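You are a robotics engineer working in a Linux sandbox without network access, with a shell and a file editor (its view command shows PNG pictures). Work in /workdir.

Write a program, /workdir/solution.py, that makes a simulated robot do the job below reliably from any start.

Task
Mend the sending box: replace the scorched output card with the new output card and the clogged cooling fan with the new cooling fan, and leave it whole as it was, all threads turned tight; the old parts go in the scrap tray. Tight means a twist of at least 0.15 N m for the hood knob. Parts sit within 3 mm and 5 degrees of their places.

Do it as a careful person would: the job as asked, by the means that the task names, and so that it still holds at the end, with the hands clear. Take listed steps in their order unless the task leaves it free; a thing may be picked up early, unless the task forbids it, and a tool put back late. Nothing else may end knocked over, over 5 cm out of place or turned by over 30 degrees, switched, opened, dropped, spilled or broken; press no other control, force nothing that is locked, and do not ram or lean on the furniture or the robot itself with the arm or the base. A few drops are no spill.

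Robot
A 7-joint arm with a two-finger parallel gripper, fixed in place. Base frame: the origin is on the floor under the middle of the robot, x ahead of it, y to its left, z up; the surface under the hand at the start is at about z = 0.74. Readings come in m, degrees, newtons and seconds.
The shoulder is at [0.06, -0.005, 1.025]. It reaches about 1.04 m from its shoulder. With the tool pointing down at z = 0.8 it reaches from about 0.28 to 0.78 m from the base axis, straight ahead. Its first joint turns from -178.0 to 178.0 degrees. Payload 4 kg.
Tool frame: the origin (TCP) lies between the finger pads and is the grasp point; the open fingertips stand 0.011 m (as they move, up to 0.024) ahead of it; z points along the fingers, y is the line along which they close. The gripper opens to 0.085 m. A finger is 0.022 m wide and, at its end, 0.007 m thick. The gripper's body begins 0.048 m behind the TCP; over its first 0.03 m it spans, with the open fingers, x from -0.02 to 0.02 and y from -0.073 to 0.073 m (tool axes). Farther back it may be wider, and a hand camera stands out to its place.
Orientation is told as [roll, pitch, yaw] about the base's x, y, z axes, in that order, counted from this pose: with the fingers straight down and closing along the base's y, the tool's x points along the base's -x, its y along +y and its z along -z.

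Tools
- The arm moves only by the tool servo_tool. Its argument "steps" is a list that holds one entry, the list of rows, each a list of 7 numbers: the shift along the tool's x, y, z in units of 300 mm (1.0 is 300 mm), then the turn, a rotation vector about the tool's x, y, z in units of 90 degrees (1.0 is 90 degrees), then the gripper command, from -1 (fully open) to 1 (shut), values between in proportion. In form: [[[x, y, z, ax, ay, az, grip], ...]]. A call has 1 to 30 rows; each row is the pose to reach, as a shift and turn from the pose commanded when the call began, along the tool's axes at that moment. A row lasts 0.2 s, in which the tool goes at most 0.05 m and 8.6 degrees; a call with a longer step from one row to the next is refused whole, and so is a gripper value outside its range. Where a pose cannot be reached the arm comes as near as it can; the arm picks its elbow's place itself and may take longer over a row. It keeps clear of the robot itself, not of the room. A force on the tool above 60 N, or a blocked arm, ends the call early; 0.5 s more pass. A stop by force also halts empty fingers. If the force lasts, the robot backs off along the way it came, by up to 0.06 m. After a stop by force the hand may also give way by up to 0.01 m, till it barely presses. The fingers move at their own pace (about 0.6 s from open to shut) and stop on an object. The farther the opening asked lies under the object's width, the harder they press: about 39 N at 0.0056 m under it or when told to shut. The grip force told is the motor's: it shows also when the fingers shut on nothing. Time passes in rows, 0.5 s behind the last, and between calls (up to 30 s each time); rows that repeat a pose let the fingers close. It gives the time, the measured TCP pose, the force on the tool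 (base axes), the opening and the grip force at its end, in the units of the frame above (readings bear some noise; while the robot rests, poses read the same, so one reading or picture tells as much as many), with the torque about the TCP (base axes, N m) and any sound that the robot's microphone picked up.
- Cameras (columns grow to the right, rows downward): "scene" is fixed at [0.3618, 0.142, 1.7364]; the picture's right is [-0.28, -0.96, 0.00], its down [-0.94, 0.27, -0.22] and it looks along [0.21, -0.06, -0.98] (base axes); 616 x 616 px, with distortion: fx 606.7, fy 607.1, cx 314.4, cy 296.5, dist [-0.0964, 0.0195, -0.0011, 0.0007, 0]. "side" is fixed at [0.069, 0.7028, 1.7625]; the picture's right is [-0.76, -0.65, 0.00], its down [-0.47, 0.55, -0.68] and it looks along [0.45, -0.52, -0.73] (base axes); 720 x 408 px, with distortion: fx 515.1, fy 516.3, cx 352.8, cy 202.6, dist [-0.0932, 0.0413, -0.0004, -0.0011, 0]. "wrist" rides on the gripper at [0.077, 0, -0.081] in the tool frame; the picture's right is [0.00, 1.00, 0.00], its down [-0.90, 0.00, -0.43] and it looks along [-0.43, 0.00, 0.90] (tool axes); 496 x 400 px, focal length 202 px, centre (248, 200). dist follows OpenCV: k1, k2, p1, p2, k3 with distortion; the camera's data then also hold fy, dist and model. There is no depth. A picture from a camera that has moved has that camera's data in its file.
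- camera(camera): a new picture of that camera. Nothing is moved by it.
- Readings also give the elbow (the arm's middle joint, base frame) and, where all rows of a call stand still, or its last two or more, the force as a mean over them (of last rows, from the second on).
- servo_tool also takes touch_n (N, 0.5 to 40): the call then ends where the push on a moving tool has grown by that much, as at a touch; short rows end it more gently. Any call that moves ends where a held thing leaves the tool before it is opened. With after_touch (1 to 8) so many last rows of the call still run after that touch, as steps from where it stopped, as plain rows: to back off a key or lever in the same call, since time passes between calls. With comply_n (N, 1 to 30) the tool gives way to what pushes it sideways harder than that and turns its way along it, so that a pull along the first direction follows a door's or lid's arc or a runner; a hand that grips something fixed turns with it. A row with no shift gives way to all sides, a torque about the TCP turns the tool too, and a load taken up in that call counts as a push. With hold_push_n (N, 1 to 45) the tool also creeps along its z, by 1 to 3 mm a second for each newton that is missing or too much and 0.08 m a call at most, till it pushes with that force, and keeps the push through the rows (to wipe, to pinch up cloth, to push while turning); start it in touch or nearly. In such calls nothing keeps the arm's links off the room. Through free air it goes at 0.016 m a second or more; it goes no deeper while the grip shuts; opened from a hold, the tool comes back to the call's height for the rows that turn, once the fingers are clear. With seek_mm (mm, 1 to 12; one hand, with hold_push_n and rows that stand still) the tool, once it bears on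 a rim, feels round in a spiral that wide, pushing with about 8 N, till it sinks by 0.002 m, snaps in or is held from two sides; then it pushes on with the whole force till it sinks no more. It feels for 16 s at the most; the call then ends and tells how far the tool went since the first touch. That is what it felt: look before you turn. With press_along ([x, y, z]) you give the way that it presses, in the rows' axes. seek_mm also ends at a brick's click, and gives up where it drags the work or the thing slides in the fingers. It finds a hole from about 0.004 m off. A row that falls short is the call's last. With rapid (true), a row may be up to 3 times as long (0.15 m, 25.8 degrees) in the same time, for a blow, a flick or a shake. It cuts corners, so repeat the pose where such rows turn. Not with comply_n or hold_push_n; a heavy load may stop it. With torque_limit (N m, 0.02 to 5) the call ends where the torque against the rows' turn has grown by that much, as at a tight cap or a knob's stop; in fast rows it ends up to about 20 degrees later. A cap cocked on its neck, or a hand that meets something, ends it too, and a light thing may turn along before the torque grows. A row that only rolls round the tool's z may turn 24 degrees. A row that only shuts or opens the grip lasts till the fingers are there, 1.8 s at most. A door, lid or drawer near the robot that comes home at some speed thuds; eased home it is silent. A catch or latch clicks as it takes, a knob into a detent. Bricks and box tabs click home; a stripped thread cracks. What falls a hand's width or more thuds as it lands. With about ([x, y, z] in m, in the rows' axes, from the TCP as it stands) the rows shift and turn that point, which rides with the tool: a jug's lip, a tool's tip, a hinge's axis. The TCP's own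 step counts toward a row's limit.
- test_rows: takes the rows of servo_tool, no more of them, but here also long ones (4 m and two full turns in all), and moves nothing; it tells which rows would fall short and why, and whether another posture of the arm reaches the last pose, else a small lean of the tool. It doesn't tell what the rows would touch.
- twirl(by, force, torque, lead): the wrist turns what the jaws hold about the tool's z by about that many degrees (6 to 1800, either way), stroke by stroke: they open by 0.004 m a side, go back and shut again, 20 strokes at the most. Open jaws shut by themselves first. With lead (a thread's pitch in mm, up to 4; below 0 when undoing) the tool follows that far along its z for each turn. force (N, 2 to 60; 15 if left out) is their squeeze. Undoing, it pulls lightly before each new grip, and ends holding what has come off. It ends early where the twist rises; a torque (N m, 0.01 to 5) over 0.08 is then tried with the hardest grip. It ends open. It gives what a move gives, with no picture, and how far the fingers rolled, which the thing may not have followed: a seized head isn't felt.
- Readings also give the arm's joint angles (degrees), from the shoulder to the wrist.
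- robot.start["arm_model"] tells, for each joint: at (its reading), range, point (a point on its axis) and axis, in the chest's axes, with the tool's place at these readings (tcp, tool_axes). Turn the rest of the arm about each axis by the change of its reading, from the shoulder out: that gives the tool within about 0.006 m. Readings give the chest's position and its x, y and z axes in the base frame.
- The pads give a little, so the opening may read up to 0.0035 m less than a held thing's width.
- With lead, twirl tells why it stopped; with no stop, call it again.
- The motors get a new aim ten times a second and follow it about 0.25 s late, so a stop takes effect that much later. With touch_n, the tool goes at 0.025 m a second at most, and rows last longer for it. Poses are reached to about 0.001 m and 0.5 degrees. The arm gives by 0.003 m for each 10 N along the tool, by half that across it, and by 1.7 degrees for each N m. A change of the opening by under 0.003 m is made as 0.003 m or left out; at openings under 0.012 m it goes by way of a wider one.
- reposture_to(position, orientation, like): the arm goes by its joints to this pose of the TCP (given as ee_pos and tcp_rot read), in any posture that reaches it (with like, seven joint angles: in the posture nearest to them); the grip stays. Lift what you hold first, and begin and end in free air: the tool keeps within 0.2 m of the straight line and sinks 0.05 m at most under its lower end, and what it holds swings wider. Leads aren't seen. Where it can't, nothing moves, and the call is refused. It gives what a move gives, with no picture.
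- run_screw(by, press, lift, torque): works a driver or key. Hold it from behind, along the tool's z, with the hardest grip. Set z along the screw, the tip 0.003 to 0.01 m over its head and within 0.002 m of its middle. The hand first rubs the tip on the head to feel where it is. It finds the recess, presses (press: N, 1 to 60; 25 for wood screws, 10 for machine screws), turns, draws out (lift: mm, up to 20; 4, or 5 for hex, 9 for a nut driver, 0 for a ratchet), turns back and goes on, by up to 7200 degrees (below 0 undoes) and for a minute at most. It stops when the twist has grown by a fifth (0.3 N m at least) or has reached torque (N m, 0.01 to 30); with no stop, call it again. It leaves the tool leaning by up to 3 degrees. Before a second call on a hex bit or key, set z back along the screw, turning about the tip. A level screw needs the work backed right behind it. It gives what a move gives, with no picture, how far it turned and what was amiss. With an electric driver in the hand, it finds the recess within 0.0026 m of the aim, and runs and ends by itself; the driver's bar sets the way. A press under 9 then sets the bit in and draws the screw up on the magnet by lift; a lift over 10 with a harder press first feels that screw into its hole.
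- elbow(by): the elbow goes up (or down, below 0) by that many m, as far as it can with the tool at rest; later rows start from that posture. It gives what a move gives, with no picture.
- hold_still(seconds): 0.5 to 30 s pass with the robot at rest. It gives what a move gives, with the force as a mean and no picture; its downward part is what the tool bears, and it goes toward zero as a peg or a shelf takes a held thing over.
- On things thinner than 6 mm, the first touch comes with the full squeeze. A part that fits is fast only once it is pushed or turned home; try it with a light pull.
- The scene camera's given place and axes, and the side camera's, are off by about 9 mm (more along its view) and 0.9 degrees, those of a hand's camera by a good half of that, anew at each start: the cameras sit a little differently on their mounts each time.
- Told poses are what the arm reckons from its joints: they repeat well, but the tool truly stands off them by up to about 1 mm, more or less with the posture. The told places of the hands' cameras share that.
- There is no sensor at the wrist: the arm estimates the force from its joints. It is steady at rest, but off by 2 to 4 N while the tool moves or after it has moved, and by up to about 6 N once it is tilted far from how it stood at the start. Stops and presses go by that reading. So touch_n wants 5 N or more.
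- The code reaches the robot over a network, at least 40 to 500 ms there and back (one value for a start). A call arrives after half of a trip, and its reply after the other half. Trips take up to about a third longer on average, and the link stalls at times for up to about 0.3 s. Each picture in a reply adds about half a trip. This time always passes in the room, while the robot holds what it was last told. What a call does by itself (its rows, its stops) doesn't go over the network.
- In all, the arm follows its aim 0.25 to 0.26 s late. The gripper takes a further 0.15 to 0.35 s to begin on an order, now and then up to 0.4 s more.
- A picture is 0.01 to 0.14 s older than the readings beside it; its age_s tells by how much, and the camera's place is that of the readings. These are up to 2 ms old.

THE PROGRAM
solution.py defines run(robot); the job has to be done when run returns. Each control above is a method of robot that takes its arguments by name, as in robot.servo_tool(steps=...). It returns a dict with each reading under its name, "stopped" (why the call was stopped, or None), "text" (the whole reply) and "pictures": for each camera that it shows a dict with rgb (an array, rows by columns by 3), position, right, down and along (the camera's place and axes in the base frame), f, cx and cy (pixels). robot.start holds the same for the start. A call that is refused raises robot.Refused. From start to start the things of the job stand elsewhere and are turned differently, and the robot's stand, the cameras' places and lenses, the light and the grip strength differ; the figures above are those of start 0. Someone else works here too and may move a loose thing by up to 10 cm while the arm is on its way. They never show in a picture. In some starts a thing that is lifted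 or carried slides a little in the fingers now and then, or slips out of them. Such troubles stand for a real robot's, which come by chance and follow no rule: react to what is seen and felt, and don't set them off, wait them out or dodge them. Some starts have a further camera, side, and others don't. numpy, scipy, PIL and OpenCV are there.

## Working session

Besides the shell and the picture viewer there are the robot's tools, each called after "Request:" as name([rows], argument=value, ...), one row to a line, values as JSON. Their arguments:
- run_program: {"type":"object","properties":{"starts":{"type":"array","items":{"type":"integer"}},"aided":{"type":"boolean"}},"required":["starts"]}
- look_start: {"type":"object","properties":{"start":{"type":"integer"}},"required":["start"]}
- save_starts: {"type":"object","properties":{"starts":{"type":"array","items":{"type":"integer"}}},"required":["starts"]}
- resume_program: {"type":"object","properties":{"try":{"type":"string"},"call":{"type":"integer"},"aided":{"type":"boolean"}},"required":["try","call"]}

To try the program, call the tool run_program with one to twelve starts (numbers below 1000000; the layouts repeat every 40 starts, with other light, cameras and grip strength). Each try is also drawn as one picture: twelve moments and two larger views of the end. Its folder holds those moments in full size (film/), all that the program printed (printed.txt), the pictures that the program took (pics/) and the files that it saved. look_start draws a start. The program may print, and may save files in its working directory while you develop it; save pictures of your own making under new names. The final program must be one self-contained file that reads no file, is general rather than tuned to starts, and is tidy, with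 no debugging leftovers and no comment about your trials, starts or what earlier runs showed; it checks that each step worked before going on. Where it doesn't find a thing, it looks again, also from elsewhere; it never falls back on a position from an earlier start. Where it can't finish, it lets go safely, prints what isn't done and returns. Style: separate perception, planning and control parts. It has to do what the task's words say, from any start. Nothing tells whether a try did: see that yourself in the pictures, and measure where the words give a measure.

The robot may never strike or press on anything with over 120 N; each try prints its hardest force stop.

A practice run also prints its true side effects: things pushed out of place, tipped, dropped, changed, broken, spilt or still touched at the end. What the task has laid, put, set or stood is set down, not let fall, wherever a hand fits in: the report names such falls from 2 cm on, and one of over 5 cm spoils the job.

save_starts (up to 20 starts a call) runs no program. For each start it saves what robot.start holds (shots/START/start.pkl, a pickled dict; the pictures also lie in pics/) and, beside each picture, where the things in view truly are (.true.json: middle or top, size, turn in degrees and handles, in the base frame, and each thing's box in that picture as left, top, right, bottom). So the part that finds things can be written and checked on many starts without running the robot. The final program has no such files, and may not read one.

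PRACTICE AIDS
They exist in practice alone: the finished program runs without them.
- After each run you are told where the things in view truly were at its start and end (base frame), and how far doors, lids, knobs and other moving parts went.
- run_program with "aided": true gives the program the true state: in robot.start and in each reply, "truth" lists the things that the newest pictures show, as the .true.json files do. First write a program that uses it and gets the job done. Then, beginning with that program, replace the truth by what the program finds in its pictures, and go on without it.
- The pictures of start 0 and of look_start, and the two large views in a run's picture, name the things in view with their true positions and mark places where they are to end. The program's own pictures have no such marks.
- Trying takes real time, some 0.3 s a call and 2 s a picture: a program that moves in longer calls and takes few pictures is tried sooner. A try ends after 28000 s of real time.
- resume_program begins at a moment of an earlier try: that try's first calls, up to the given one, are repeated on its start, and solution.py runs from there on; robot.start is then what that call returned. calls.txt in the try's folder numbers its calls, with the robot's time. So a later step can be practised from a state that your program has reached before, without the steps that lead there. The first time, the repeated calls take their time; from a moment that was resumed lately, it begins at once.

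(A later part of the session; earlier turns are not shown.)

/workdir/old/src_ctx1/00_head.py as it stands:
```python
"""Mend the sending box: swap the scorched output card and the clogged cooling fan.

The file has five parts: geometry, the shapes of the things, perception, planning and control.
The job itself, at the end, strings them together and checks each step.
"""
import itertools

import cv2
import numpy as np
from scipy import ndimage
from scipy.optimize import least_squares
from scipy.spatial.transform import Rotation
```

```bash
cd /workdir && cat src/00_head.py src/10_geometry.py src/20_things.py
```

```text
"""Mend the sending box: swap the scorched output card and the clogged cooling fan.

The parts of this file: geometry, the things of the job, perception, planning, control, and the
job itself, which strings them together and checks each step. Lengths are in m, angles in degrees.
"""
import functools
import itertools
from collections import namedtuple

import cv2
import numpy as np
from scipy import ndimage
from scipy.spatial.transform import Rotation


class Trouble(Exception):
    """A step did not work; it may be tried again."""


class Dropped(Trouble):
    """The held thing has left the hand."""


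class GiveUp(Exception):
    """The job cannot be taken further."""


# ======================================================================
# Geometry
# ======================================================================

UP = np.array([0.0, 0.0, 1.0])
FINGERS_DOWN = np.diag([-1.0, 1.0, -1.0])


def vec(*values):
    return np.array(values, dtype=float)


def unit(v):
    return v / max(np.linalg.norm(v), 1e-12)


def wrap(angle, period=360.0):
    return (angle + period / 2) % period - period / 2


def turn(rotvec):
    """Rotation matrix of a rotation vector in degrees."""
    return Rotation.from_rotvec(rotvec, degrees=True).as_matrix()


def rotvec(matrix):
    return Rotation.from_matrix(matrix).as_rotvec(degrees=True)


def about_z(angle):
    return turn([0.0, 0.0, angle])


def toward(direction):
    return vec(np.cos(np.radians(direction)), np.sin(np.radians(direction)), 0.0)


def heading(v):
    return float(np.degrees(np.arctan2(v[1], v[0])))


def angle_between(a, b):
    return float(np.degrees(np.arccos(np.clip(unit(a) @ unit(b), -1.0, 1.0))))


def ramp(value, zero, one):
    return np.clip((value - zero) / (one - zero), 0.0, 1.0)


def disc(centre, radius, step):
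    """Level grid of points round a centre."""
    line = np.arange(-round(radius / step), round(radius / step) + 1) * step
    offsets = np.stack(np.meshgrid(line, line, [0.0]), axis=-1).reshape(-1, 3)
    return centre + offsets[np.linalg.norm(offsets, axis=1) <= radius + 1e-9]


class Pose:
    """A rigid placement: origin p and axes R (as columns)."""

    def __init__(self, p=(0.0, 0.0, 0.0), R=None):
        self.p = np.array(p, dtype=float)
        self.R = np.eye(3) if R is None else np.array(R, dtype=float)

    def __matmul__(self, other):
        return Pose(self.p + self.R @ other.p, self.R @ other.R)

    def inverse(self):
        return Pose(-self.R.T @ self.p, self.R.T)

    def to_world(self, points):
        return np.asarray(points, dtype=float) @ self.R.T + self.p

    def to_local(self, points):
        return (np.asarray(points, dtype=float) - self.p) @ self.R

    def shifted(self, by):
        return Pose(self.p + by, self.R)

    def raised(self, by):
        return self.shifted(UP * by)

    def at_height(self, z):
        return self.raised(z - self.p[2])

    def nudged(self, step):
        """The pose after a step: a shift in mm, then a turn about its own origin."""
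        return Pose(self.p + np.asarray(step[:3]) / 1000, turn(step[3:]) @ self.R)

    def ahead(self, by):
        return self.shifted(self.R[:, 2] * by)

    def gap(self, other):
        """Distance (m) and angle (degrees) to another pose."""
        return (float(np.linalg.norm(other.p - self.p)),
                float(np.linalg.norm(rotvec(self.R.T @ other.R))))

    @property
    def yaw(self):
        return heading(self.R[:, 0])

    @property
    def tilt(self):
        return angle_between(self.R[:, 2], UP)


def standing(p, yaw=0.0):
    return Pose(p, about_z(yaw))


def hand_pose(p, yaw, lean=(0.0, 0.0)):
    """Tool pose with the fingers down, turned by yaw and then tipped by a level rotation vector."""
    return Pose(p, turn([lean[0], lean[1], 0.0]) @ about_z(yaw) @ FINGERS_DOWN)


def lean_toward(direction, angle):
    """Level rotation vector that swings the fingertips toward a compass direction (degrees)."""
    return angle * vec(np.sin(np.radians(direction)), -np.cos(np.radians(direction)))


def yaw_and_lean(pose):
    fingers = pose.R[:, 2]
    lean = lean_toward(heading(fingers), angle_between(fingers, -UP))
    upright = turn([-lean[0], -lean[1], 0.0]) @ pose.R @ FINGERS_DOWN
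    return heading(upright[:, 0]), lean


class Prism:
    """An upright convex prism; colour names what tells it from its surroundings in a picture."""

    def __init__(self, corners, low, high, colour=None):
        corners = np.asarray(corners, dtype=float)
        count = len(corners)
        sides = np.roll(corners, -1, axis=0) - corners
        outward = np.c_[sides[:, 1], -sides[:, 0], np.zeros(count)]
        outward /= np.linalg.norm(outward, axis=1, keepdims=True)
        self.colour = colour
        self.points = np.r_[np.c_[corners, np.full(count, low)], np.c_[corners, np.full(count, high)]]
        self.centre = self.points.mean(axis=0)
        self.half = np.ptp(self.points, axis=0) / 2
        self.normals = np.r_[outward, [-UP, UP]]
        self.offsets = np.r_[np.sum(outward[:, :2] * corners, axis=1), -low, high]
        edges = []
        for i in range(count):
            j = (i + 1) % count
            edges += [(i, j, i, count), (count + i, count + j, i, count + 1), (j, count + j, i, j)]
        self.ends, self.faces = np.hsplit(np.array(edges), 2)

    def rim(self, eyes):
        """Which edges bound the prism as seen from an eye, or from each of several."""
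        facing = eyes @ self.normals.T > self.offsets
        return facing[..., self.faces[:, 0]] != facing[..., self.faces[:, 1]]

    def along_edges(self, counts):
        """So many evenly spread points on each edge, and the edge that each lies on."""
        edge = np.repeat(np.arange(len(counts)), counts)
        share = (np.arange(len(edge)) - (np.cumsum(counts) - counts)[edge] + 0.5) / counts[edge]
        start, end = self.points[self.ends[edge, 0]], self.points[self.ends[edge, 1]]
        return start + (end - start) * share[:, None], edge

    def grown(self, points, by):
        """Where points of the prism would lie if it were larger on all sides."""
        return self.centre + (points - self.centre) * np.maximum(self.half + by, 0.0) / self.half

    def skin(self, spacing):
        """Points all over the faces of the prism's bounding block."""
        lines = [np.linspace(-1, 1, int(2 * half / spacing) + 2) for half in self.half]
        grid = np.stack(np.meshgrid(*lines), axis=-1).reshape(-1, 3)
        return self.centre + grid[np.abs(grid).max(axis=1) == 1] * self.half

    def hides(self, eye, points, margin=0.0):
        """Which of the points lie in or behind the prism as seen from eye."""
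        room = self.offsets + margin - self.normals @ eye
        rate = (points - eye) @ self.normals.T
        crossing = room / np.where(np.abs(rate) < 1e-12, 1e-12, rate)
        enter = np.where(rate <= -1e-12, crossing, 0.0).max(axis=1)
        leave = np.where(rate > -1e-12, crossing, 1.0).min(axis=1)
        return np.maximum(enter, 0.0) < np.minimum(leave, 1.0)

    def distance(self, points):
        """A lower bound of each point's distance to the prism, negative inside."""
        return (points @ self.normals.T - self.offsets).max(axis=1)


def block(width, length, low, high, colour=None, at=(0.0, 0.0)):
    corners = vec((-1, -1), (1, -1), (1, 1), (-1, 1)) * (width / 2, length / 2) + at
    return Prism(corners, low, high, colour)


def cylinder(radius, low, high, colour=None, sides=24):
    angles = np.arange(sides) * 2 * np.pi / sides
    return Prism(radius * np.c_[np.cos(angles), np.sin(angles)], low, high, colour)


def corners_of(shape, pose):
    return pose.to_world(np.vstack([part.points for part in shape]))


# ======================================================================
# The things of the job and the hand: shapes, ways to rest, ways to be held
# ======================================================================

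BENCH_LEVEL = 0.74

# How a thing can rest: its axes, its origin's height over the support, the yaw after which it
# looks the same, and the shape that shows of it.
Rest = namedtuple("Rest", "axes height period shape")

# How a thing can be held: the direction of closing in its frame, its width there, the room that
# the open jaws leave, the height of the point that the pads centre on, how far the fingertips
# reach past that point, the leans about the closing line, and how much it is disliked.
Hold = namedtuple("Hold", "across width room pivot depths leans cost")


class Kind:
    """A kind of thing. grain is the step in which it is sought, turns leave it as it was."""

    def __init__(self, shape, rests, grain, holds=(), turns=(np.eye(3),)):
        self.shape, self.rests, self.grain, self.holds, self.turns = shape, rests, grain, holds, turns


class Thing:
    """One thing and where it is believed to be."""

    def __init__(self, name, kind, pose=None):
        self.name, self.kind, self.pose = name, kind, pose


def leans_up_to(limit):
    return tuple(range(-limit, limit + 1, 10))


UPRIGHT = np.eye(3)
HALF_TURNS = (UPRIGHT, about_z(180))

# The box's frame: the origin is under the post, y points to the end with the cards.
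CARD_SLOTS = [Pose((x, 0.046, 0.0385)) for x in (-0.026, 0.026)]
FAN_SOCKET = Pose((0.0, -0.062, 0.040))
HOOD_SEAT = Pose((0.0, 0.0, 0.007))
KNOB_SEAT = Pose((0.0, 0.0, 0.095))
BOX_SHAPE = [block(0.1277, 0.1877, 0.0, 0.0065, "dark"),
             block(0.0994, 0.0996, 0.0148, 0.015, "green", (0.0, 0.032)),
             block(0.0577, 0.0219, 0.015, 0.0286, "dark", FAN_SOCKET.p[:2]),
             block(0.112, 0.172, 0.0065, 0.0148),
             cylinder(0.004, 0.015, 0.096, sides=8),
             *[block(0.0092, 0.0545, 0.015, 0.023, at=slot.p[:2]) for slot in CARD_SLOTS],
             *[block(0.024, 0.011, 0.015, 0.029, at=(x, -0.026)) for x in (-0.033, 0.033)]]
BOX = Kind(BOX_SHAPE, [Rest(UPRIGHT, 0.0, 360, BOX_SHAPE)], 0.005)

CLOSED_SHAPE = [block(0.120, 0.180, 0.007, 0.073, "blue"), block(0.030, 0.100, 0.073, 0.087, "unblue"),
                cylinder(0.0138, 0.087, 0.103, "yellow"), BOX_SHAPE[0]]
CLOSED_BOX = Kind(CLOSED_SHAPE, [Rest(UPRIGHT, 0.0, 180, CLOSED_SHAPE[:3])], 0.008)

HOOD_SHAPE = [block(0.120, 0.180, 0.0, 0.066, "blue"), block(0.030, 0.100, 0.066, 0.080, "unblue")]
HOOD = Kind(HOOD_SHAPE, [Rest(UPRIGHT, 0.0, 180, HOOD_SHAPE)], 0.008,
            [Hold(0, 0.030, 0.011, 0.073, (0.004,), (0,), 0)])

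KNOB_SHAPE = [cylinder(0.0138, -0.008, 0.008, "yellow")]
KNOB = Kind(KNOB_SHAPE, [Rest(UPRIGHT, 0.008, 1, KNOB_SHAPE), Rest(turn([90, 0, 0]), 0.014, 180, KNOB_SHAPE)],
            0.003, [Hold(0, 0.028, 0.011, 0.0, (0.005,), (0,), 0)],
            [about_z(angle) for angle in range(0, 360, 30)])

CARD_TAB = block(0.008, 0.022, 0.0065, 0.0235)
CARD_TONGUE = block(0.002, 0.044, -0.0225, -0.0155)
CARD_SHAPE = [block(0.0022, 0.0555, -0.0155, 0.022, "blue"), CARD_TAB, CARD_TONGUE]
CARD_OVER_HOLDER = [block(0.0022, 0.0555, -0.005, 0.022, "blue"), CARD_TAB]
CARD_END_ON = [block(0.0022, 0.0168, -0.0155, 0.022, "blue", (0.0, 0.0194)),
               block(0.0022, 0.0168, 0.0218, 0.022, "blue", (0.0, -0.0194))]
CARD_FLAT = turn([0, 85, 0])
CARD_HOLDS = [Hold(0, 0.008, 0.009, 0.0145, (0.006,), leans_up_to(20), 0),
              Hold(90, 0.056, 0.006, 0.010, (0.006, 0.003), leans_up_to(50), 25)]
NEW_CARD = Kind(CARD_SHAPE, [Rest(UPRIGHT, 0.0262, 180, CARD_OVER_HOLDER), Rest(CARD_FLAT, 0.003, 360, CARD_SHAPE)],
                0.003, CARD_HOLDS, HALF_TURNS)
OLD_CARD_SHAPE = [block(0.0022, 0.0555, -0.0155, 0.022, "sooty"), CARD_TAB, CARD_TONGUE]
OLD_CARD = Kind(OLD_CARD_SHAPE, [Rest(CARD_FLAT, 0.003, 360, OLD_CARD_SHAPE)], 0.003, CARD_HOLDS, HALF_TURNS)


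def fan_kind(colour):
    shape = [block(0.0494, 0.014, -0.025, 0.0247, colour)]
    holds = [Hold(0, 0.050, 0.008, 0.012, (0.010,), leans_up_to(50), 0),
             Hold(90, 0.015, 0.009, 0.012, (0.010,), leans_up_to(40), 25)]
    turns = [turn([0, angle, 0]) @ flip for angle in (0, 90, 180, 270) for flip in HALF_TURNS]
    return Kind(shape, [Rest(UPRIGHT, 0.025, 180, shape), Rest(turn([90, 0, 0]), 0.0075, 90, shape)],
                0.003, holds, turns)


NEW_FAN, OLD_FAN = fan_kind("dark"), fan_kind("any")

HOLDER = Kind([block(0.044, 0.084, 0.0, 0.022)], [], 0.0)
PULLER = Kind([block(0.036, 0.064, 0.0, 0.065)],
              [Rest(UPRIGHT, 0.0, 180, [block(0.020, 0.060, 0.046, 0.064, "red")])], 0.004)
TRAY_FLOOR = 0.004
TRAY = Kind([block(0.170, 0.130, 0.0, TRAY_FLOOR),
             *[block(0.008, 0.130, 0.0, 0.030, at=(x, 0.0)) for x in (-0.081, 0.081)],
             *[block(0.170, 0.008, 0.0, 0.030, at=(0.0, y)) for y in (-0.061, 0.061)]],
            [Rest(UPRIGHT, 0.0, 180, [block(0.167, 0.127, 0.010, 0.030, "red")])], 0.007)

FULL_OPENING = 0.085
CAMERA_MOUNT = Pose((0.077, 0.0, -0.081), turn([0, -25.5, 0]) @ about_z(90))


def fingertip_lead(opening):
    """How far the fingertips stand ahead of the grasp point; they swing forward as they close."""
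    return float(np.sqrt(0.05715 ** 2 - (opening / 2 - 0.0053) ** 2)) - 0.0327


def hand_shape(opening):
    """Blocks in the tool frame that enclose the fingers and the gripper's body."""
    tip, half = fingertip_lead(opening), opening / 2
    span = 0.124 + 0.26 * opening
    parts = [block(0.076, span, -0.140, -0.078), block(0.040, span, -0.078, -0.048)]
    for side in (-1, 1):
        for width, thickness, low, high in ((0.022, 0.008, tip - 0.038, tip),
                                            (0.016, 0.018, tip - 0.038, tip - 0.010),
                                            (0.040, 0.032, -0.048, tip - 0.036),
                                            (0.036, 0.052, -0.048, tip - 0.046)):
            outer = min(half + thickness, span / 2)
            if high > low:
                parts.append(block(width, outer - half, low, high, at=(0.0, side * (half + outer) / 2)))
    return parts


@functools.lru_cache(maxsize=None)
def hand_points(opening_mm):
    """Points in the tool frame all over the hand, its camera and the wrist behind them."""
    body, knuckles, *fingers = hand_shape(opening_mm / 1000)
    camera, wrist = block(0.070, 0.070, -0.125, -0.068, at=(0.068, 0.0)), block(0.09, 0.09, -0.31, -0.14)
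    return np.vstack([part.skin(0.005) for part in fingers] + [knuckles.skin(0.008)]
                     + [part.skin(0.014) for part in (body, camera, wrist)])
```

```bash
cd /workdir && cat src/30_vision.py src/35_scene.py
```

```text
# ======================================================================
# Perception: pictures
# ======================================================================

COLOUR_STEPS = {"dark": vec(-1, -1, -1) / 3, "blue": vec(-1, 0, 1), "unblue": vec(1, 0, -1),
                "yellow": vec(0.5, 0.5, -1), "green": vec(-1, 1.5, -0.5), "red": vec(1, -0.5, -0.5)}


class Picture:
    """A camera's picture, with colours scaled so that the bench reads as grey 1."""

    def __init__(self, reply, camera, mount=CAMERA_MOUNT):
        data = reply["pictures"][camera]
        axes = Rotation.from_matrix(np.c_[data["right"], data["down"], data["along"]]).as_matrix()
        self.eye, self.tool = Pose(data["position"], axes), None
        if camera == "wrist":
            self.tool, self.opening = Pose(reply["ee_pos"], axes @ CAMERA_MOUNT.R.T), reply["width"]
            self.eye = self.tool @ mount
        self.focal = vec(data["f"], data.get("fy", data["f"]))
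        self.centre = vec(data["cx"], data["cy"]) - 0.5
        self.distortion = np.asarray(data.get("dist", np.zeros(5)), dtype=float)
        rgb = np.asarray(data["rgb"], dtype=np.float32)
        self.rgb = rgb / self._bench_grey(rgb)
        self.size = np.array(rgb.shape[1::-1])

    @staticmethod
    def _bench_grey(rgb):
        pixels = rgb[::4, ::4].reshape(-1, 3) + 1
        level = pixels.mean(axis=1)
        pixels = pixels[level > 0.5 * np.percentile(level, 80)]
        tint = np.log(pixels / pixels.mean(axis=1, keepdims=True))
        usual, chosen = np.zeros(3), pixels
        for spread in (0.35, 0.2, 0.1):
            near = np.linalg.norm(tint - usual, axis=1) < spread
            if near.sum() > 50:
                usual, chosen = np.median(tint[near], axis=0), pixels[near]
        return np.median(chosen, axis=0).astype(np.float32)

    def likeness(self, colour):
        """How well each pixel fits a colour, from 0 to 1."""
        red, green, blue = np.moveaxis(cv2.GaussianBlur(self.rgb, (0, 0), 0.7), 2, 0)
        level = (red + green + blue) / 3
        if colour in ("blue", "unblue"):
            bluish = ramp((blue - red) / (level + 0.1), 0.2, 0.45)
            return bluish if colour == "blue" else 1 - bluish
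        if colour == "yellow":
            return ramp((green - blue) / (level + 0.1), 0.25, 0.5)
        if colour == "red":
            return ramp((red - green) / (level + 0.1), 0.3, 0.6)
        if colour == "green":
            return ramp((green - np.maximum(red, blue)) / (level + 0.1), 0.05, 0.15)
        if colour == "dark":
            return ramp(level, 0.75, 0.4)
        if colour == "sooty":
            return ramp(level, 0.8, 0.55) * ramp((red - green) / (level + 0.1), 0.7, 0.45)
        return np.log(level + 0.1)

    def pixels(self, points):
        """Where points given in the camera's frame show."""
        flat = points[..., :2] / np.maximum(points[..., 2:], 1e-3)
        if self.distortion.any():
            k1, k2, p1, p2, k3 = self.distortion
            x, y = np.moveaxis(np.clip(flat, -1.2, 1.2), -1, 0)
            r2 = x * x + y * y
            radial = 1 + r2 * (k1 + r2 * (k2 + r2 * k3))
            flat = np.stack([x * radial + 2 * p1 * x * y + p2 * (r2 + 2 * x * x),
                             y * radial + p1 * (r2 + 2 * y * y) + 2 * p2 * x * y], axis=-1)
        return flat * self.focal + self.centre

    def project(self, points):
        return self.pixels(self.eye.to_local(points))

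    def rays(self, pixels):
        flat = (pixels - self.centre) / self.focal
        if self.distortion.any():
            flat = cv2.undistortPoints(flat[:, None], np.eye(3), self.distortion)[:, 0]
        return np.c_[flat, np.ones(len(flat))] @ self.eye.R.T

    def shows(self, points, covers=()):
        """Which points are in the picture and behind neither the hand nor the covers."""
        local = self.eye.to_local(points)
        pixels = self.pixels(local)
        seen = (local[:, 2] > 0.02) & np.all((pixels >= 3) & (pixels <= self.size - 4), axis=1)
        if self.tool is not None:
            covers = [*covers, (hand_shape(self.opening), self.tool)]
        for shape, pose in covers:
            eye, inside = pose.to_local(self.eye.p), pose.to_local(points)
            for part in shape:
                seen[seen] = ~part.hides(eye, inside[seen], 0.001)
        return seen

    def blanked(self, image, covers=()):
        """The image with NaN at its border and where the hand or the covers show."""
        columns, rows = np.meshgrid(*(np.arange(1.5, side, 4) for side in self.size))
        far = self.eye.p + 3.0 * self.rays(np.c_[columns.ravel(), rows.ravel()])
        seen = np.kron(self.shows(far, covers).reshape(rows.shape), np.ones((4, 4), dtype=bool))
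        image = np.where(seen[:image.shape[0], :image.shape[1]], image, np.nan).astype(np.float32)
        image[[0, -1]] = image[:, [0, -1]] = np.nan
        return image

    def lookup(self, image, points):
        """The image's values where points of the room show."""
        pixels = np.clip(np.rint(self.project(points)), 0, self.size - 1).astype(int)
        return image[pixels[..., 1], pixels[..., 0]]


def mean_of_known(values, axis=0, prior=1e-9):
    """Mean that skips NaN; prior counts as so many further values of 0."""
    return np.nansum(values, axis=axis) / (np.isfinite(values).sum(axis=axis) + prior)


# ======================================================================
# Perception: fitting a shape's outline to the edges in pictures
# ======================================================================

Fit = namedtuple("Fit", "x pose support count spread")


def outline_points(picture, shape, pose, covers=(), backdrops=()):
    """Visible points of a shape's outline: (points in its frame, pixels, inward normals, colours).

    Points in line with one of the backdrops, which are coloured like the shape, are left out.
    """
    eye = pose.to_local(picture.eye.p)
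    found = []
    for part in (part for part in shape if part.colour):
        ends = picture.project(pose.to_world(part.points))[part.ends]
        lengths = np.linalg.norm(ends[:, 1] - ends[:, 0], axis=1)
        counts = np.clip(lengths / 3, 1 if len(part.ends) > 12 else 2, 150).astype(int)
        points, edge = part.along_edges(counts * part.rim(eye) * (lengths > 0.5))
        placed = pose.to_world(points)
        pixels = picture.project(placed)
        inward = (ends[edge, 1] - ends[edge, 0])[:, ::-1] * (1, -1) / lengths[edge, None]
        inward *= np.sign(np.sum((picture.project(pose.to_world(part.centre)) - pixels) * inward, axis=1))[:, None]
        keep = picture.shows(placed, covers)
        if backdrops:
            keep &= picture.shows(picture.eye.p + 5 * (placed - picture.eye.p), backdrops)
        lifted = points + 0.0008 * (eye - points) / np.linalg.norm(eye - points, axis=1, keepdims=True)
        for other in shape:
            if other is not part:
                keep &= ~other.hides(eye, lifted, 0.0003)
        found.append((points[keep], pixels[keep], inward[keep], np.full(keep.sum(), part.colour)))
    return [np.concatenate(column) for column in zip(*found)]


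def edge_offsets(picture, pixels, normals, colours, reach):
    """For each outline pixel: how far inward its colour rises most steeply, and how steeply."""
    pitch = 0.5
    steps = np.arange(-reach - 1.5, reach + 1.5 + pitch / 2, pitch)
    line = pixels[:, None] + steps[None, :, None] * normals[:, None]
    along = normals[:, None, ::-1] * (0.8, -0.8)
    profiles = np.mean([cv2.remap(picture.rgb, (line + side * along).astype(np.float32), None, cv2.INTER_LINEAR,
                                  borderMode=cv2.BORDER_REPLICATE) for side in (-1, 0, 1)], axis=0)
    rises = ndimage.gaussian_filter1d(profiles, 0.7 / pitch, axis=1, order=1, mode="nearest") / pitch
    slope = np.linalg.norm(rises, axis=2)
    for colour in set(colours) & set(COLOUR_STEPS):
        slope[colours == colour] = rises[colours == colour] @ COLOUR_STEPS[colour]
    inner = steps[1:-1]
    peaks = (slope[:, 1:-1] >= slope[:, :-2]) & (slope[:, 1:-1] > slope[:, 2:]) & (np.abs(inner) <= reach)
    score = np.where(peaks, slope[:, 1:-1], 0.0) * np.exp(-0.5 * (inner / reach) ** 2)
    rows, best = np.arange(len(pixels)), score.argmax(axis=1)
    before, peak, after = (slope[rows, best + k] for k in range(3))
    offset = inner[best] + pitch * 0.5 * (before - after) / np.minimum(before - 2 * peak + after, -1e-9)
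    found = score[rows, best] > 0
    return np.where(found, offset, 0.0), np.where(found, peak, 0.0)


def fit_outline(pictures, shape, place, doubt, reaches, covers=(), backdrops=(), mount=None):
    """Fit parameters x so that the shape at place(x, picture) lies on the pictures' edges.

    doubt holds how far each parameter may well be from 0; reaches are the search widths in pixels
    of the successive rounds. With mount, mount(x) is the hand camera's place in the tool frame.
    The fit's support is the share of the outline that was found.
    """
    doubt = np.asarray(doubt, dtype=float)
    x, support, count, spread = np.zeros(len(doubt)), 0.0, 0, doubt

    def eye_of(x, picture):
        return picture.eye if mount is None else picture.tool @ mount(x)

    def misses(x):
        return np.concatenate([
            np.sum(picture.pixels(eye_of(x, picture).to_local(place(x, picture).to_world(points))) * normals, axis=1)
            - goal for picture, points, normals, goal in matches])

    for reach in reaches:
        matches, strengths = [], []
        for picture in pictures:
            picture.eye = eye_of(x, picture)
            points, pixels, normals, colours = outline_points(picture, shape, place(x, picture), covers, backdrops)
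            if len(points):
                offset, strength = edge_offsets(picture, pixels, normals, colours, reach)
                matches.append((picture, points, normals, np.sum(pixels * normals, axis=1) + offset))
                strengths += list(strength)
        count, support = len(strengths), 0.0
        if count < 8:
            break
        weights, scale, miss = ramp(np.array(strengths), 0.015, 0.06), max(0.5, reach / 4), misses(x)
        slopes = np.stack([(misses(x + 0.01 * axis) - miss) / 0.01 for axis in np.eye(len(x))], axis=1)
        step = np.zeros(len(x))
        for width in (4 * scale, 2 * scale, scale, scale, scale):
            trust = weights / (1 + ((miss + slopes @ step) / width) ** 2) ** 2 / scale ** 2
            normal = slopes.T @ (slopes * trust[:, None]) + np.diag(doubt ** -2.0)
            step = -np.linalg.solve(normal, slopes.T @ (trust * miss) + x / doubt ** 2)
        x = x + step
        support = float(np.mean((np.abs(miss + slopes @ step) < 1.0) & (weights > 0.2)))
        spread = np.sqrt(np.diag(np.linalg.inv(normal)))
    return Fit(x, place(x, pictures[-1]), support, count, spread)


def fit_pose(pictures, shape, pose, doubt, reaches, covers=(), backdrops=()):
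    """Refine the pose of a thing at rest; doubt is in mm and degrees, along the base's axes."""
    return fit_outline(pictures, shape, lambda x, _: pose.nudged(x), doubt, reaches, covers, backdrops)


# ======================================================================
# Perception: searching for things
# ======================================================================

Sighting = namedtuple("Sighting", "pose score support")
LYING_FLAT = (5, 5, 0.6, 0.4, 0.4, 6)


class Evidence:
    """What a set of pictures says about a shape being at this or that place."""

    def __init__(self, pictures, shape, covers=()):
        self.pictures = pictures
        self.parts = [part for part in shape if part.colour]
        self.blank_parts = [part for part in shape if part is CARD_TAB]
        self.maps = [{colour: picture.blanked(picture.likeness(colour), covers)
                      for colour in {part.colour for part in self.parts}} for picture in pictures]

    def promising(self, places, axes):
        """Those of the places near which the pictures show the shape's main colour."""
        part = self.parts[0]
        if part.colour == "any" or not len(places):
            return places
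        votes = []
        for picture, maps in zip(self.pictures, self.maps):
            distance = np.median(np.linalg.norm(places - picture.eye.p, axis=1))
            window = 2 * int(0.4 * part.half.max() * picture.focal[0] / distance) + 3
            image = maps[part.colour]
            spread = cv2.dilate(np.nan_to_num(image), np.ones((window, window), np.uint8))
            votes.append(picture.lookup(spread + 0 * image, places + axes @ part.centre))
        return places[mean_of_known(np.array(votes)) > 0.4]

    def score(self, places, axes, margin):
        """For each place: how well the colours just inside the outline differ from those outside."""
        total = np.zeros(len(places))
        for part in self.parts:
            lengths = np.linalg.norm(np.diff(part.points[part.ends], axis=1)[:, 0], axis=1)
            counts = np.maximum(np.rint(2.5 * lengths / part.half.max()), 1).astype(int)
            points, edge = part.along_edges(counts)
            inner, outer = part.grown(points, -margin), part.grown(points, margin)
            lengths = (lengths / counts)[edge]
            for other in self.blank_parts:
                lengths = lengths * (other.distance(inner) > 0.001)
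            inner, outer = places[:, None] + inner @ axes.T, places[:, None] + outer @ axes.T
            gained, counted, whole = 0.0, 0.0, 0.0
            for picture, maps in zip(self.pictures, self.maps):
                eyes = (picture.eye.p - places) @ axes
                breadth = np.abs(eyes) @ (part.half.prod() / part.half) / np.linalg.norm(eyes, axis=1) / part.half.max()
                weights = part.rim(eyes)[:, edge] * lengths * np.clip(breadth / margin - 0.7, 0.1, 1.0)[:, None]
                step = picture.lookup(maps[part.colour], inner) - picture.lookup(maps[part.colour], outer)
                if part.colour == "any":
                    step = ramp(np.abs(step), 0.04, 0.25)
                gained += np.nansum(weights * step, axis=1)
                counted += np.sum(weights * np.isfinite(step), axis=1)
                whole = np.maximum(whole, weights.sum(axis=1))
            total += gained / np.maximum(counted, 0.8 * whole + 1e-9)
        return total / len(self.parts)

    def best(self, places, attitudes, margin, count):
        """The best-scoring poses that lie well apart."""
        ranked = []
        for axes in attitudes if len(places) else ():
            scores = np.concatenate([self.score(batch, axes, margin)
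                                     for batch in np.array_split(places, len(places) // 2000 + 1)])
            ranked += [(scores[i], Pose(places[i], axes)) for i in np.argsort(-scores)[:12]]
        chosen = []
        for score, pose in sorted(ranked, key=lambda entry: -entry[0]):
            if all(pose.gap(other)[0] > 4 * margin or pose.gap(other)[1] > 40 for other in chosen):
                chosen.append(pose)
                if len(chosen) == count:
                    break
        return chosen


def search(kind, pictures, supports, covers=(), rests=None, doubt=LYING_FLAT):
    """The likeliest sighting of a thing that rests on one of the support points, or None."""
    sightings = []
    for rest in rests or kind.rests:
        evidence = Evidence(pictures, rest.shape, covers)
        places = evidence.promising(supports + UP * rest.height, rest.axes)
        step = np.degrees(1.6 * kind.grain / evidence.parts[0].half.max())
        attitudes = [about_z(yaw) @ rest.axes for yaw in np.arange(0, rest.period, step)]
        for pose in evidence.best(places, attitudes, kind.grain, 3):
            distance = min(np.linalg.norm(pose.p - picture.eye.p) / picture.focal[0] for picture in pictures)
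            reach = float(np.clip(1.2 * kind.grain / distance, 3, 14))
            fit = fit_pose(pictures, rest.shape, pose, doubt, (reach, reach / 2 + 1, 2, 2), backdrops=covers)
            score = evidence.score(fit.pose.p[None], fit.pose.R, kind.grain)[0]
            sightings.append(Sighting(fit.pose, float(score), fit.support))
    return max(sightings, key=lambda sighting: sighting.score + sighting.support, default=None)


# ======================================================================
# Perception: questions about the scene
# ======================================================================

def calibrate(pictures, box):
    """The hand camera's true place on its mount and the closed box's fit, from views all round it."""
    fit = fit_outline(pictures, CLOSED_SHAPE, lambda x, _: box.nudged([*x[:3], 0, 0, x[3]]),
                      (10, 10, 3, 3, 6, 6, 6, 1, 1, 1), (28, 18, 12, 7, 4, 2, 2),
                      mount=lambda x: CAMERA_MOUNT.nudged(x[4:]))
    mount = CAMERA_MOUNT.nudged(fit.x[4:])
    for picture in pictures:
        picture.eye = picture.tool @ mount
    return mount, fit


def colour_share(pictures, colour, points, covers=()):
    """How much of a colour shows at these points, over all pictures; NaN if they are hidden."""
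    values = np.concatenate([picture.lookup(picture.likeness(colour), points)[picture.shows(points, covers)]
                             for picture in pictures])
    return float(values.mean()) if len(values) else np.nan


def card_blueness(pictures, pose):
    """How much of a standing card's board, below and beside the tab, is still blue."""
    board = vec(*[(0, y, z) for y in np.linspace(-0.02, 0.02, 9) for z in (-0.008, -0.004, 0.0)])
    return colour_share(pictures, "blue", pose.to_world(board), [([CARD_TAB], pose)])


def plain_bench(pictures, points):
    """For each point of the bench's level: how surely some picture shows bare bench there."""
    plain = []
    for picture in pictures:
        odd = np.max([picture.likeness(colour) for colour in ("blue", "yellow", "red")], axis=0)
        odd = np.maximum(odd, ramp(picture.rgb.mean(axis=2), 0.45, 0.3))
        plain.append(np.nan_to_num(picture.lookup(picture.blanked(1 - odd), points), nan=0.0))
    return np.max(plain, axis=0)


def bench_edge(pictures, centre, directions):
    """The bench's edge that lies in about one of these directions: (outward normal, offset) or None."""
    images = [picture.blanked(picture.likeness("any")) for picture in pictures]
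    out, along = np.meshgrid(np.arange(0.12, 0.5, 0.004), np.linspace(-0.25, 0.25, 40), indexing="ij")
    strongest, edge = 0.08, None
    for direction in directions:
        normal = toward(direction)
        points = centre + out[..., None] * normal + along[..., None] * toward(direction + 90)
        levels = np.concatenate([picture.lookup(image, points) for picture, image in zip(pictures, images)], axis=1)
        for distance, steps in zip(out[1:-1, 0], levels[2:] - levels[:-2]):
            steps = steps[np.isfinite(steps)]
            if len(steps) > 25 and abs(np.median(steps)) > strongest:
                strongest, edge = abs(np.median(steps)), (normal, normal @ centre + distance)
    return edge


def shape_in_hand(kind, held):
    """The shape to look for in the hand. A card held by its tab shows end on."""
    if kind is NEW_CARD and abs(held.R[1, 0]) > 0.7:
        return CARD_END_ON, about_z(0 if held.R[0, 1] > 0 else 180)
    return kind.shape, UPRIGHT


def pose_in_hand(kind, picture, held, backdrops=()):
    """Refit a held thing's pose in the tool frame; it can slide and pivot between the pads."""
    shape, flip = shape_in_hand(kind, held)
    held = Pose(held.p, held.R @ flip)

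    def refit(start, doubt, reaches):
        fit = fit_outline([picture], shape, lambda x, _: picture.tool @ start.nudged(x), doubt, reaches,
                          backdrops=backdrops)
        return fit._replace(pose=start.nudged(fit.x))

    best = refit(held, (1.0, 0.3, 0.7, 0.3, 1.5, 0.3), (3, 2, 2))
    if best.support < 0.9:
        evidence = Evidence([picture], shape, backdrops)
        slides = disc(np.zeros(3), 0.012, 0.0015)[:, [0, 2, 1]]
        attitudes = [picture.tool.R @ turn([0, pivot, 0]) @ held.R for pivot in range(-36, 37, 4)]
        for pose in [picture.tool @ held] + evidence.best(picture.tool.to_world(held.p + slides), attitudes, 0.002, 3):
            fit = refit(picture.tool.inverse() @ pose, (3, 0.3, 3, 0.3, 6, 0.3), (6, 4, 2, 2))
            if fit.support > best.support + 0.08:
                best = fit
    return best._replace(pose=Pose(best.pose.p, best.pose.R @ flip))
```

```bash
cd /workdir && cat src/40_planning.py src/50_control.py
```

```text
# ======================================================================
# Planning
# ======================================================================

class Reach:
    """What the arm can reach, reckoned with its elbow up."""

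    def __init__(self, start):
        model = start["arm_model"]
        shoulder, elbow, wrist, tcp = (vec(*p) for p in (*model["point"][1:6:2], model["tcp"]))
        self.shoulder = vec(*start["chest position"]) + shoulder
        self.upper, self.fore = np.linalg.norm(elbow - shoulder), np.linalg.norm(wrist - elbow)
        self.hand = np.linalg.norm(tcp - wrist)
        self.longest = self.upper + self.fore - 0.012

    def bearing(self, point):
        return heading(point - self.shoulder)

    def _to_wrist(self, tool):
        return tool.ahead(-self.hand).p - self.shoulder

    def wrist_angles(self, tool):
        """How far the wrist bends, and how far its last joint is from the middle of its range."""
        line = self._to_wrist(tool)
        span = min(np.linalg.norm(line), self.longest)
        along = (span ** 2 + self.upper ** 2 - self.fore ** 2) / (2 * span)
        upward = unit(UP - unit(line) * unit(line)[2])
        forearm = unit(line) * (span - along) - upward * np.sqrt(max(self.upper ** 2 - along ** 2, 0.0))
        return (angle_between(forearm, tool.R[:, 2]),
                angle_between(np.cross(tool.R[:, 2], forearm), tool.R[:, 1]))

    def allows(self, tool):
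        bend, roll = self.wrist_angles(tool)
        return np.linalg.norm(self._to_wrist(tool)) <= self.longest and 12 < bend < 112 and roll < 150

    def nearest(self, tool):
        """The pose itself, or drawn level toward the shoulder until it is in reach."""
        line = self._to_wrist(tool)
        excess = np.hypot(*line[:2]) - np.sqrt(max(self.longest ** 2 - line[2] ** 2, 0.01))
        return tool.shifted(-max(excess, 0.0) * unit(line * (1, 1, 0)))

    def glide(self, start, goal, step, roll=0.0):
        """Poses from start to goal, turning the way that keeps the last joint (now at roll) in range."""
        (yaw, lean), (goal_yaw, goal_lean) = yaw_and_lean(start), yaw_and_lean(goal)
        swing = wrap(goal_yaw - yaw)
        if abs(swing) > 10 or start.gap(goal)[0] > 0.05:
            middle = self.bearing(start.p) + 180
            goal_middle = middle + wrap(self.bearing(goal.p) + 180 - middle)
            swing = goal_middle + wrap(goal_yaw - goal_middle) - (middle + roll + wrap(yaw - middle - roll))
        count = int(np.ceil(max(1, start.gap(goal)[0] / step, (abs(swing) + np.linalg.norm(goal_lean - lean)) / 8)))
        return [hand_pose(start.p + (goal.p - start.p) * t, yaw + swing * t, lean + (goal_lean - lean) * t)
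                for t in np.arange(1, count + 1) / count]


class Bench:
    """The work bench and what is believed to stand on it."""

    LEAFLET_GAP, LEAFLET_SLOPE, LOOSE_HEIGHT = 0.175, 0.5, 0.072

    def __init__(self):
        self.level = BENCH_LEVEL
        self.box, self.hood, self.knob = Thing("box", BOX), Thing("hood", HOOD), Thing("hood knob", KNOB)
        self.new_card, self.old_card = Thing("new card", NEW_CARD), Thing("scorched card", OLD_CARD)
        self.new_fan, self.old_fan = Thing("new fan", NEW_FAN), Thing("clogged fan", OLD_FAN)
        self.sound_card, self.holder = Thing("sound card", NEW_CARD), Thing("spares holder", HOLDER)
        self.tray, self.puller = Thing("scrap tray", TRAY), Thing("module puller", PULLER)
        self.things = [value for value in vars(self).values() if isinstance(value, Thing)]
        self.seats = {}
        self.front = None       # frame at the box as first seen, x pointing away from the robot
        self.edges = []

    def place_box(self, pose):
        self.box.pose = pose
        for thing, seat in self.seats.items():
            thing.pose = pose @ seat

    def seat(self, thing, seat):
        self.seats[thing] = seat
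        thing.pose = self.box.pose @ seat

    def solids(self, but=()):
        return [(thing.kind.shape, thing.pose) for thing in self.things if thing.pose is not None and thing not in but]

    def on_bench(self, points, margin=0.0):
        """Which points lie inside the bench's edges and in front of the leaflet."""
        inside = self.front.to_local(points)[:, 0] < self.LEAFLET_GAP + 0.03 - margin
        for normal, offset in self.edges:
            inside &= points @ normal < offset - margin
        return inside

    def _leaflet_room(self, points):
        """Distance to the slanted plane behind the box that the hand stays in front of."""
        loose = [self.front.to_local(thing.pose.p)[0] + 0.025 for thing in self.things if thing.pose is not None]
        local = self.front.to_local(points)
        room = max([self.LEAFLET_GAP, *loose]) + self.LEAFLET_SLOPE * local[:, 2] - local[:, 0]
        return room.min() / np.hypot(1, self.LEAFLET_SLOPE)

    def room(self, points, but=()):
        """The least distance from the points to anything on the bench."""
        least = 1.0 if self.front is None else self._leaflet_room(points)
        points = points[points[:, 2] < self.level + 0.2]
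        for shape, pose in self.solids(but):
            local = pose.to_local(points)
            local = local[np.abs(local).max(axis=1) < 0.16]
            if len(local):
                least = min(least, *(part.distance(local).min() for part in shape))
        return least


def plan_route(bench, reach, start, goal, points, step, roll):
    """Poses that lead up, across and down again, with the points (tool frame) clear of everything."""
    for height in np.arange(min(start.p[2], goal.p[2]), 1.1, 0.01):
        first, last = (reach.nearest(pose.at_height(max(height, pose.p[2]))) for pose in (start, goal))
        across = reach.glide(first, last, step, roll)
        swept = (pose.to_world(points) for pose in [first, last, *across])
        if all(at[:, 2].min() > bench.level + bench.LOOSE_HEIGHT and bench.room(at) > 0.012 for at in swept):
            break
    rise = reach.glide(start, start.at_height(first.p[2]), 0.02) if first.p[2] > start.p[2] + 1e-4 else []
    sink = reach.glide(goal.at_height(last.p[2]), goal, 0.02) if last.p[2] > goal.p[2] + 1e-4 else []
    legs = [[reach.nearest(pose) for pose in leg] for leg in (rise, across, sink) if leg]
    return [pose for leg in legs for pose in leg + leg[-1:]]


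def view_poses(reach, point, swings=(-50, 50), height=0.10):
    """Tool poses from which the hand camera looks at a point from several sides."""
    return [reach.nearest(hand_pose(point + UP * height, reach.bearing(point) + 180 + swing)) for swing in swings]


# How to move a thing: the tool's pose when it grips, the hold, and the pose that the thing is to get.
Move = namedtuple("Move", "tool hold goal")
APPROACH = 0.045


def open_width(hold):
    return hold.width + 2 * hold.room


def grips_on(kind):
    """All the ways to grip a thing: (dislike, hold, the tool's pose in the thing's frame)."""
    for hold in kind.holds:
        for side, lean, (rank, depth) in itertools.product((-90, 90), hold.leans, enumerate(hold.depths)):
            tool = hand_pose((0, 0, hold.pivot), hold.across + side, lean_toward(hold.across + 90, lean))
            yield hold.cost + 6 * rank, hold, tool.ahead(depth - fingertip_lead(hold.width))


def hand_fits(bench, reach, thing, tool, hold):
    """Whether the hand can come to this pose, close or open there, and lift."""
    if not (reach.allows(tool) and reach.allows(tool.raised(0.025))):
        return False
    for opening, back in ((hold.width, 0.0), (open_width(hold), 0.0), (open_width(hold), 0.02),
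                          (open_width(hold), APPROACH)):
        points = tool.ahead(-back).to_world(hand_points(round(1000 * opening)))
        if points[:, 2].min() < bench.level + 0.0008 or bench.room(points, [thing]) < 0.002:
            return False
    return True


def plan_move(bench, reach, thing, goals):
    """The best way to take a thing to one of the goals, each a (dislike, pose); None if there is none."""
    options = []
    for (cost, hold, grip), symmetry in itertools.product(grips_on(thing.kind), thing.kind.turns):
        pose = thing.pose @ Pose(R=symmetry)
        pick = pose @ grip
        pick_lean = angle_between(pick.R[:, 2], -UP)
        for goal_cost, goal in goals if pick_lean < 62 else ():
            place = goal @ grip
            place_lean = angle_between(place.R[:, 2], -UP)
            if place_lean < 62:
                dislike = cost + goal_cost + (pick_lean + place_lean) / 2 + 0.1 * abs(pose.tilt - thing.pose.tilt)
                dislike += 0.02 * abs(wrap(yaw_and_lean(pick)[0] - reach.bearing(pick.p) - 180))
                options.append((dislike, pick, place, hold, goal, pose))
    fits = functools.lru_cache(maxsize=None)(lambda tool, hold: hand_fits(bench, reach, thing, tool, hold))
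    for _, pick, place, hold, goal, pose in sorted(options, key=lambda option: option[0]):
        if fits(pick, hold) and fits(place, hold):
            thing.pose = pose
            return Move(pick, hold, goal)
    return None


def free_places(bench, reach, thing, pictures, wish, yaws):
    """Goals on bare bench for a thing to stand on, the nearest to the wished point first."""
    shape, height = thing.kind.shape, thing.kind.rests[0].height
    half = shape[0].half[:2] + 0.004
    foot = vec(*[(x, y, 0) for x in np.linspace(-half[0], half[0], 9) for y in np.linspace(-half[1], half[1], 9)])
    poses = [standing(p, yaw) for p in disc(wish, 0.3, 0.0125) for yaw in yaws
             if 0.33 < np.hypot(*(p - reach.shoulder)[:2]) < 0.66]
    feet = np.array([pose.to_world(foot) for pose in poses])
    points = feet.reshape(-1, 3)
    cost = 300 * np.linalg.norm(feet.mean(axis=1) - wish, axis=1)
    cost += 600 * (1 - plain_bench(pictures, points)).reshape(len(poses), -1).mean(axis=1)
    cost += 2000 * (~bench.on_bench(points)).reshape(len(poses), -1).mean(axis=1)
    for other in bench.things:
        if other.pose is not None and other is not thing:
            local = other.pose.to_local(points * (1, 1, 0) + UP * other.pose.p[2])
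            gap = np.min([part.distance(local * (1, 1, 0) + UP * part.centre[2]) for part in other.kind.shape], axis=0)
            gap = gap.reshape(len(poses), -1).min(axis=1)
            wanted = 0.014 if other is bench.tray and thing is bench.hood else 0.045
            cost += 60 * ramp(gap, wanted, 0.008) + 1000 * (gap < 0.008)
    return [(cost[i], poses[i].raised(height)) for i in np.argsort(cost)[:12] if cost[i] < 400]


def tray_places(bench, thing):
    """Goals in the scrap tray, away from its walls and from what lies in it."""
    others = [other.pose.p for other in (bench.old_card, bench.old_fan)
              if other is not thing and other.pose is not None]
    goals = []
    for x, side, yaw in itertools.product((-0.04, 0.04), (-1, 1), (0, 180)):
        if thing is bench.old_card:
            pose = Pose((x, side * 0.012, 0), turn([side * 25, 0, 0]) @ about_z(90 + yaw))
        else:
            pose = Pose((x, 0, 0), about_z(90 + yaw))
        pose = bench.tray.pose @ pose.raised(TRAY_FLOOR - corners_of(thing.kind.shape, pose)[:, 2].min())
        crowding = sum(100 * ramp(np.linalg.norm((pose.p - other)[:2]), 0.08, 0.03) for other in others)
        goals.append((crowding, pose))
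    return goals


# ======================================================================
# Control
# ======================================================================

class Arm:
    """Moves the tool by poses in the base frame and watches over what it holds."""

    GIVE = 0.0003       # m that the arm yields for each N along the tool

    def __init__(self, robot):
        self.robot = robot
        self.mount = CAMERA_MOUNT
        self.opening = robot.start["width"]
        self.holding = None     # width of the held thing
        self._read(robot.start)
        self._forget_aim()

    def _read(self, reply):
        self.reply = reply
        self.pose = Pose(reply["ee_pos"],
                         Rotation.from_euler("xyz", reply["tcp_rot"], degrees=True).as_matrix() @ FINGERS_DOWN)
        self.force = vec(*reply["ft_force"])
        self.stopped = reply["stopped"] or ""
        if self.holding and ("left the tool" in self.stopped or reply["width"] < self.holding - 0.0055):
            self.holding = None
            self._forget_aim()
            raise Dropped("the held thing slipped out of the fingers")

    def _forget_aim(self):
        """Rows count from the commanded pose, which is not told: start to estimate it anew."""
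        self.aim, self._readings = self.pose, 0

    def _refine_aim(self):
        self._readings += 1
        gain = max(1 / self._readings, 0.12)
        self.aim = Pose(self.aim.p + gain * (self.pose.p - self.aim.p),
                        turn(gain * rotvec(self.pose.R @ self.aim.R.T)) @ self.aim.R)

    @property
    def roll(self):
        return self.reply["joint angles"][6]

    def heard(self, sound):
        return any(line.startswith("heard") and sound in line for line in self.reply["text"].splitlines())

    def follow(self, poses, **options):
        """Go through the poses, one a row. Returns False if the robot stopped on the way."""
        grip = float(np.clip(1 - 2 * self.opening / FULL_OPENING, -1, 1))
        while poses:
            steps = [self.aim.inverse() @ pose for pose in poses[:30]]
            steps = steps[:1] + list(itertools.takewhile(lambda step: np.linalg.norm(rotvec(step.R)) < 165, steps[1:]))
            rows = [[*map(float, step.p / 0.3), *map(float, rotvec(step.R) / 90), grip] for step in steps]
            start, self.aim, poses = self.aim, poses[len(rows) - 1], poses[len(rows):]
            self._read(self.robot.servo_tool(steps=[rows], **options))
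            if self.stopped:
                line = unit(self.aim.p - start.p)
                self.aim = self.aim.shifted(line * (line @ (self.pose.p - self.aim.p)))
                if "touch_n" not in options or self.aim.gap(self.pose)[0] > 0.003:
                    self._forget_aim()
                return False
        return True

    def travel(self, poses):
        """Go through poses in free air and come to rest at the last."""
        if not self.follow([*poses, poses[-1]]):
            raise Trouble("the arm was stopped: " + self.stopped)
        distance, angle = self.pose.gap(self.aim)
        if distance > 0.004 or angle > 2:
            self._forget_aim()
            raise Trouble("the arm fell short of its goal")
        self._refine_aim()

    def line_to(self, goal, step):
        start = self.aim
        distance, angle = start.gap(goal)
        count = int(np.ceil(max(1, distance / step, angle / 4)))
        swing = rotvec(goal.R @ start.R.T)
        return [Pose(start.p + (goal.p - start.p) * t, turn(swing * t) @ start.R) for t in np.arange(1, count + 1) / count]

    def move(self, goal, step=0.01):
        self.travel(self.line_to(goal, step))

    def feel(self, goal, step=0.002, force=6):
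        """Move straight toward the goal until something is touched. Returns whether it was."""
        return not self.follow(self.line_to(goal, step), touch_n=force)

    def set_opening(self, opening):
        self.opening, self.holding = opening, None
        self.follow([self.aim] * 2)

    def close_on(self, width):
        """Shut the fingers. Returns whether they stopped on something of that width."""
        self.set_opening(0.0)
        if -0.004 < self.reply["width"] - width < 0.003:
            self.holding = width
        return self.holding is not None

    def twirl(self, **options):
        self.holding = None
        self._read(self.robot.twirl(**options))
        self._forget_aim()
        self.opening = 0.0 if self.reply["grip_force"] > 5 else self.reply["width"]

    def look(self, camera="wrist"):
        return Picture(self.robot.camera(camera=camera), camera, self.mount)
```

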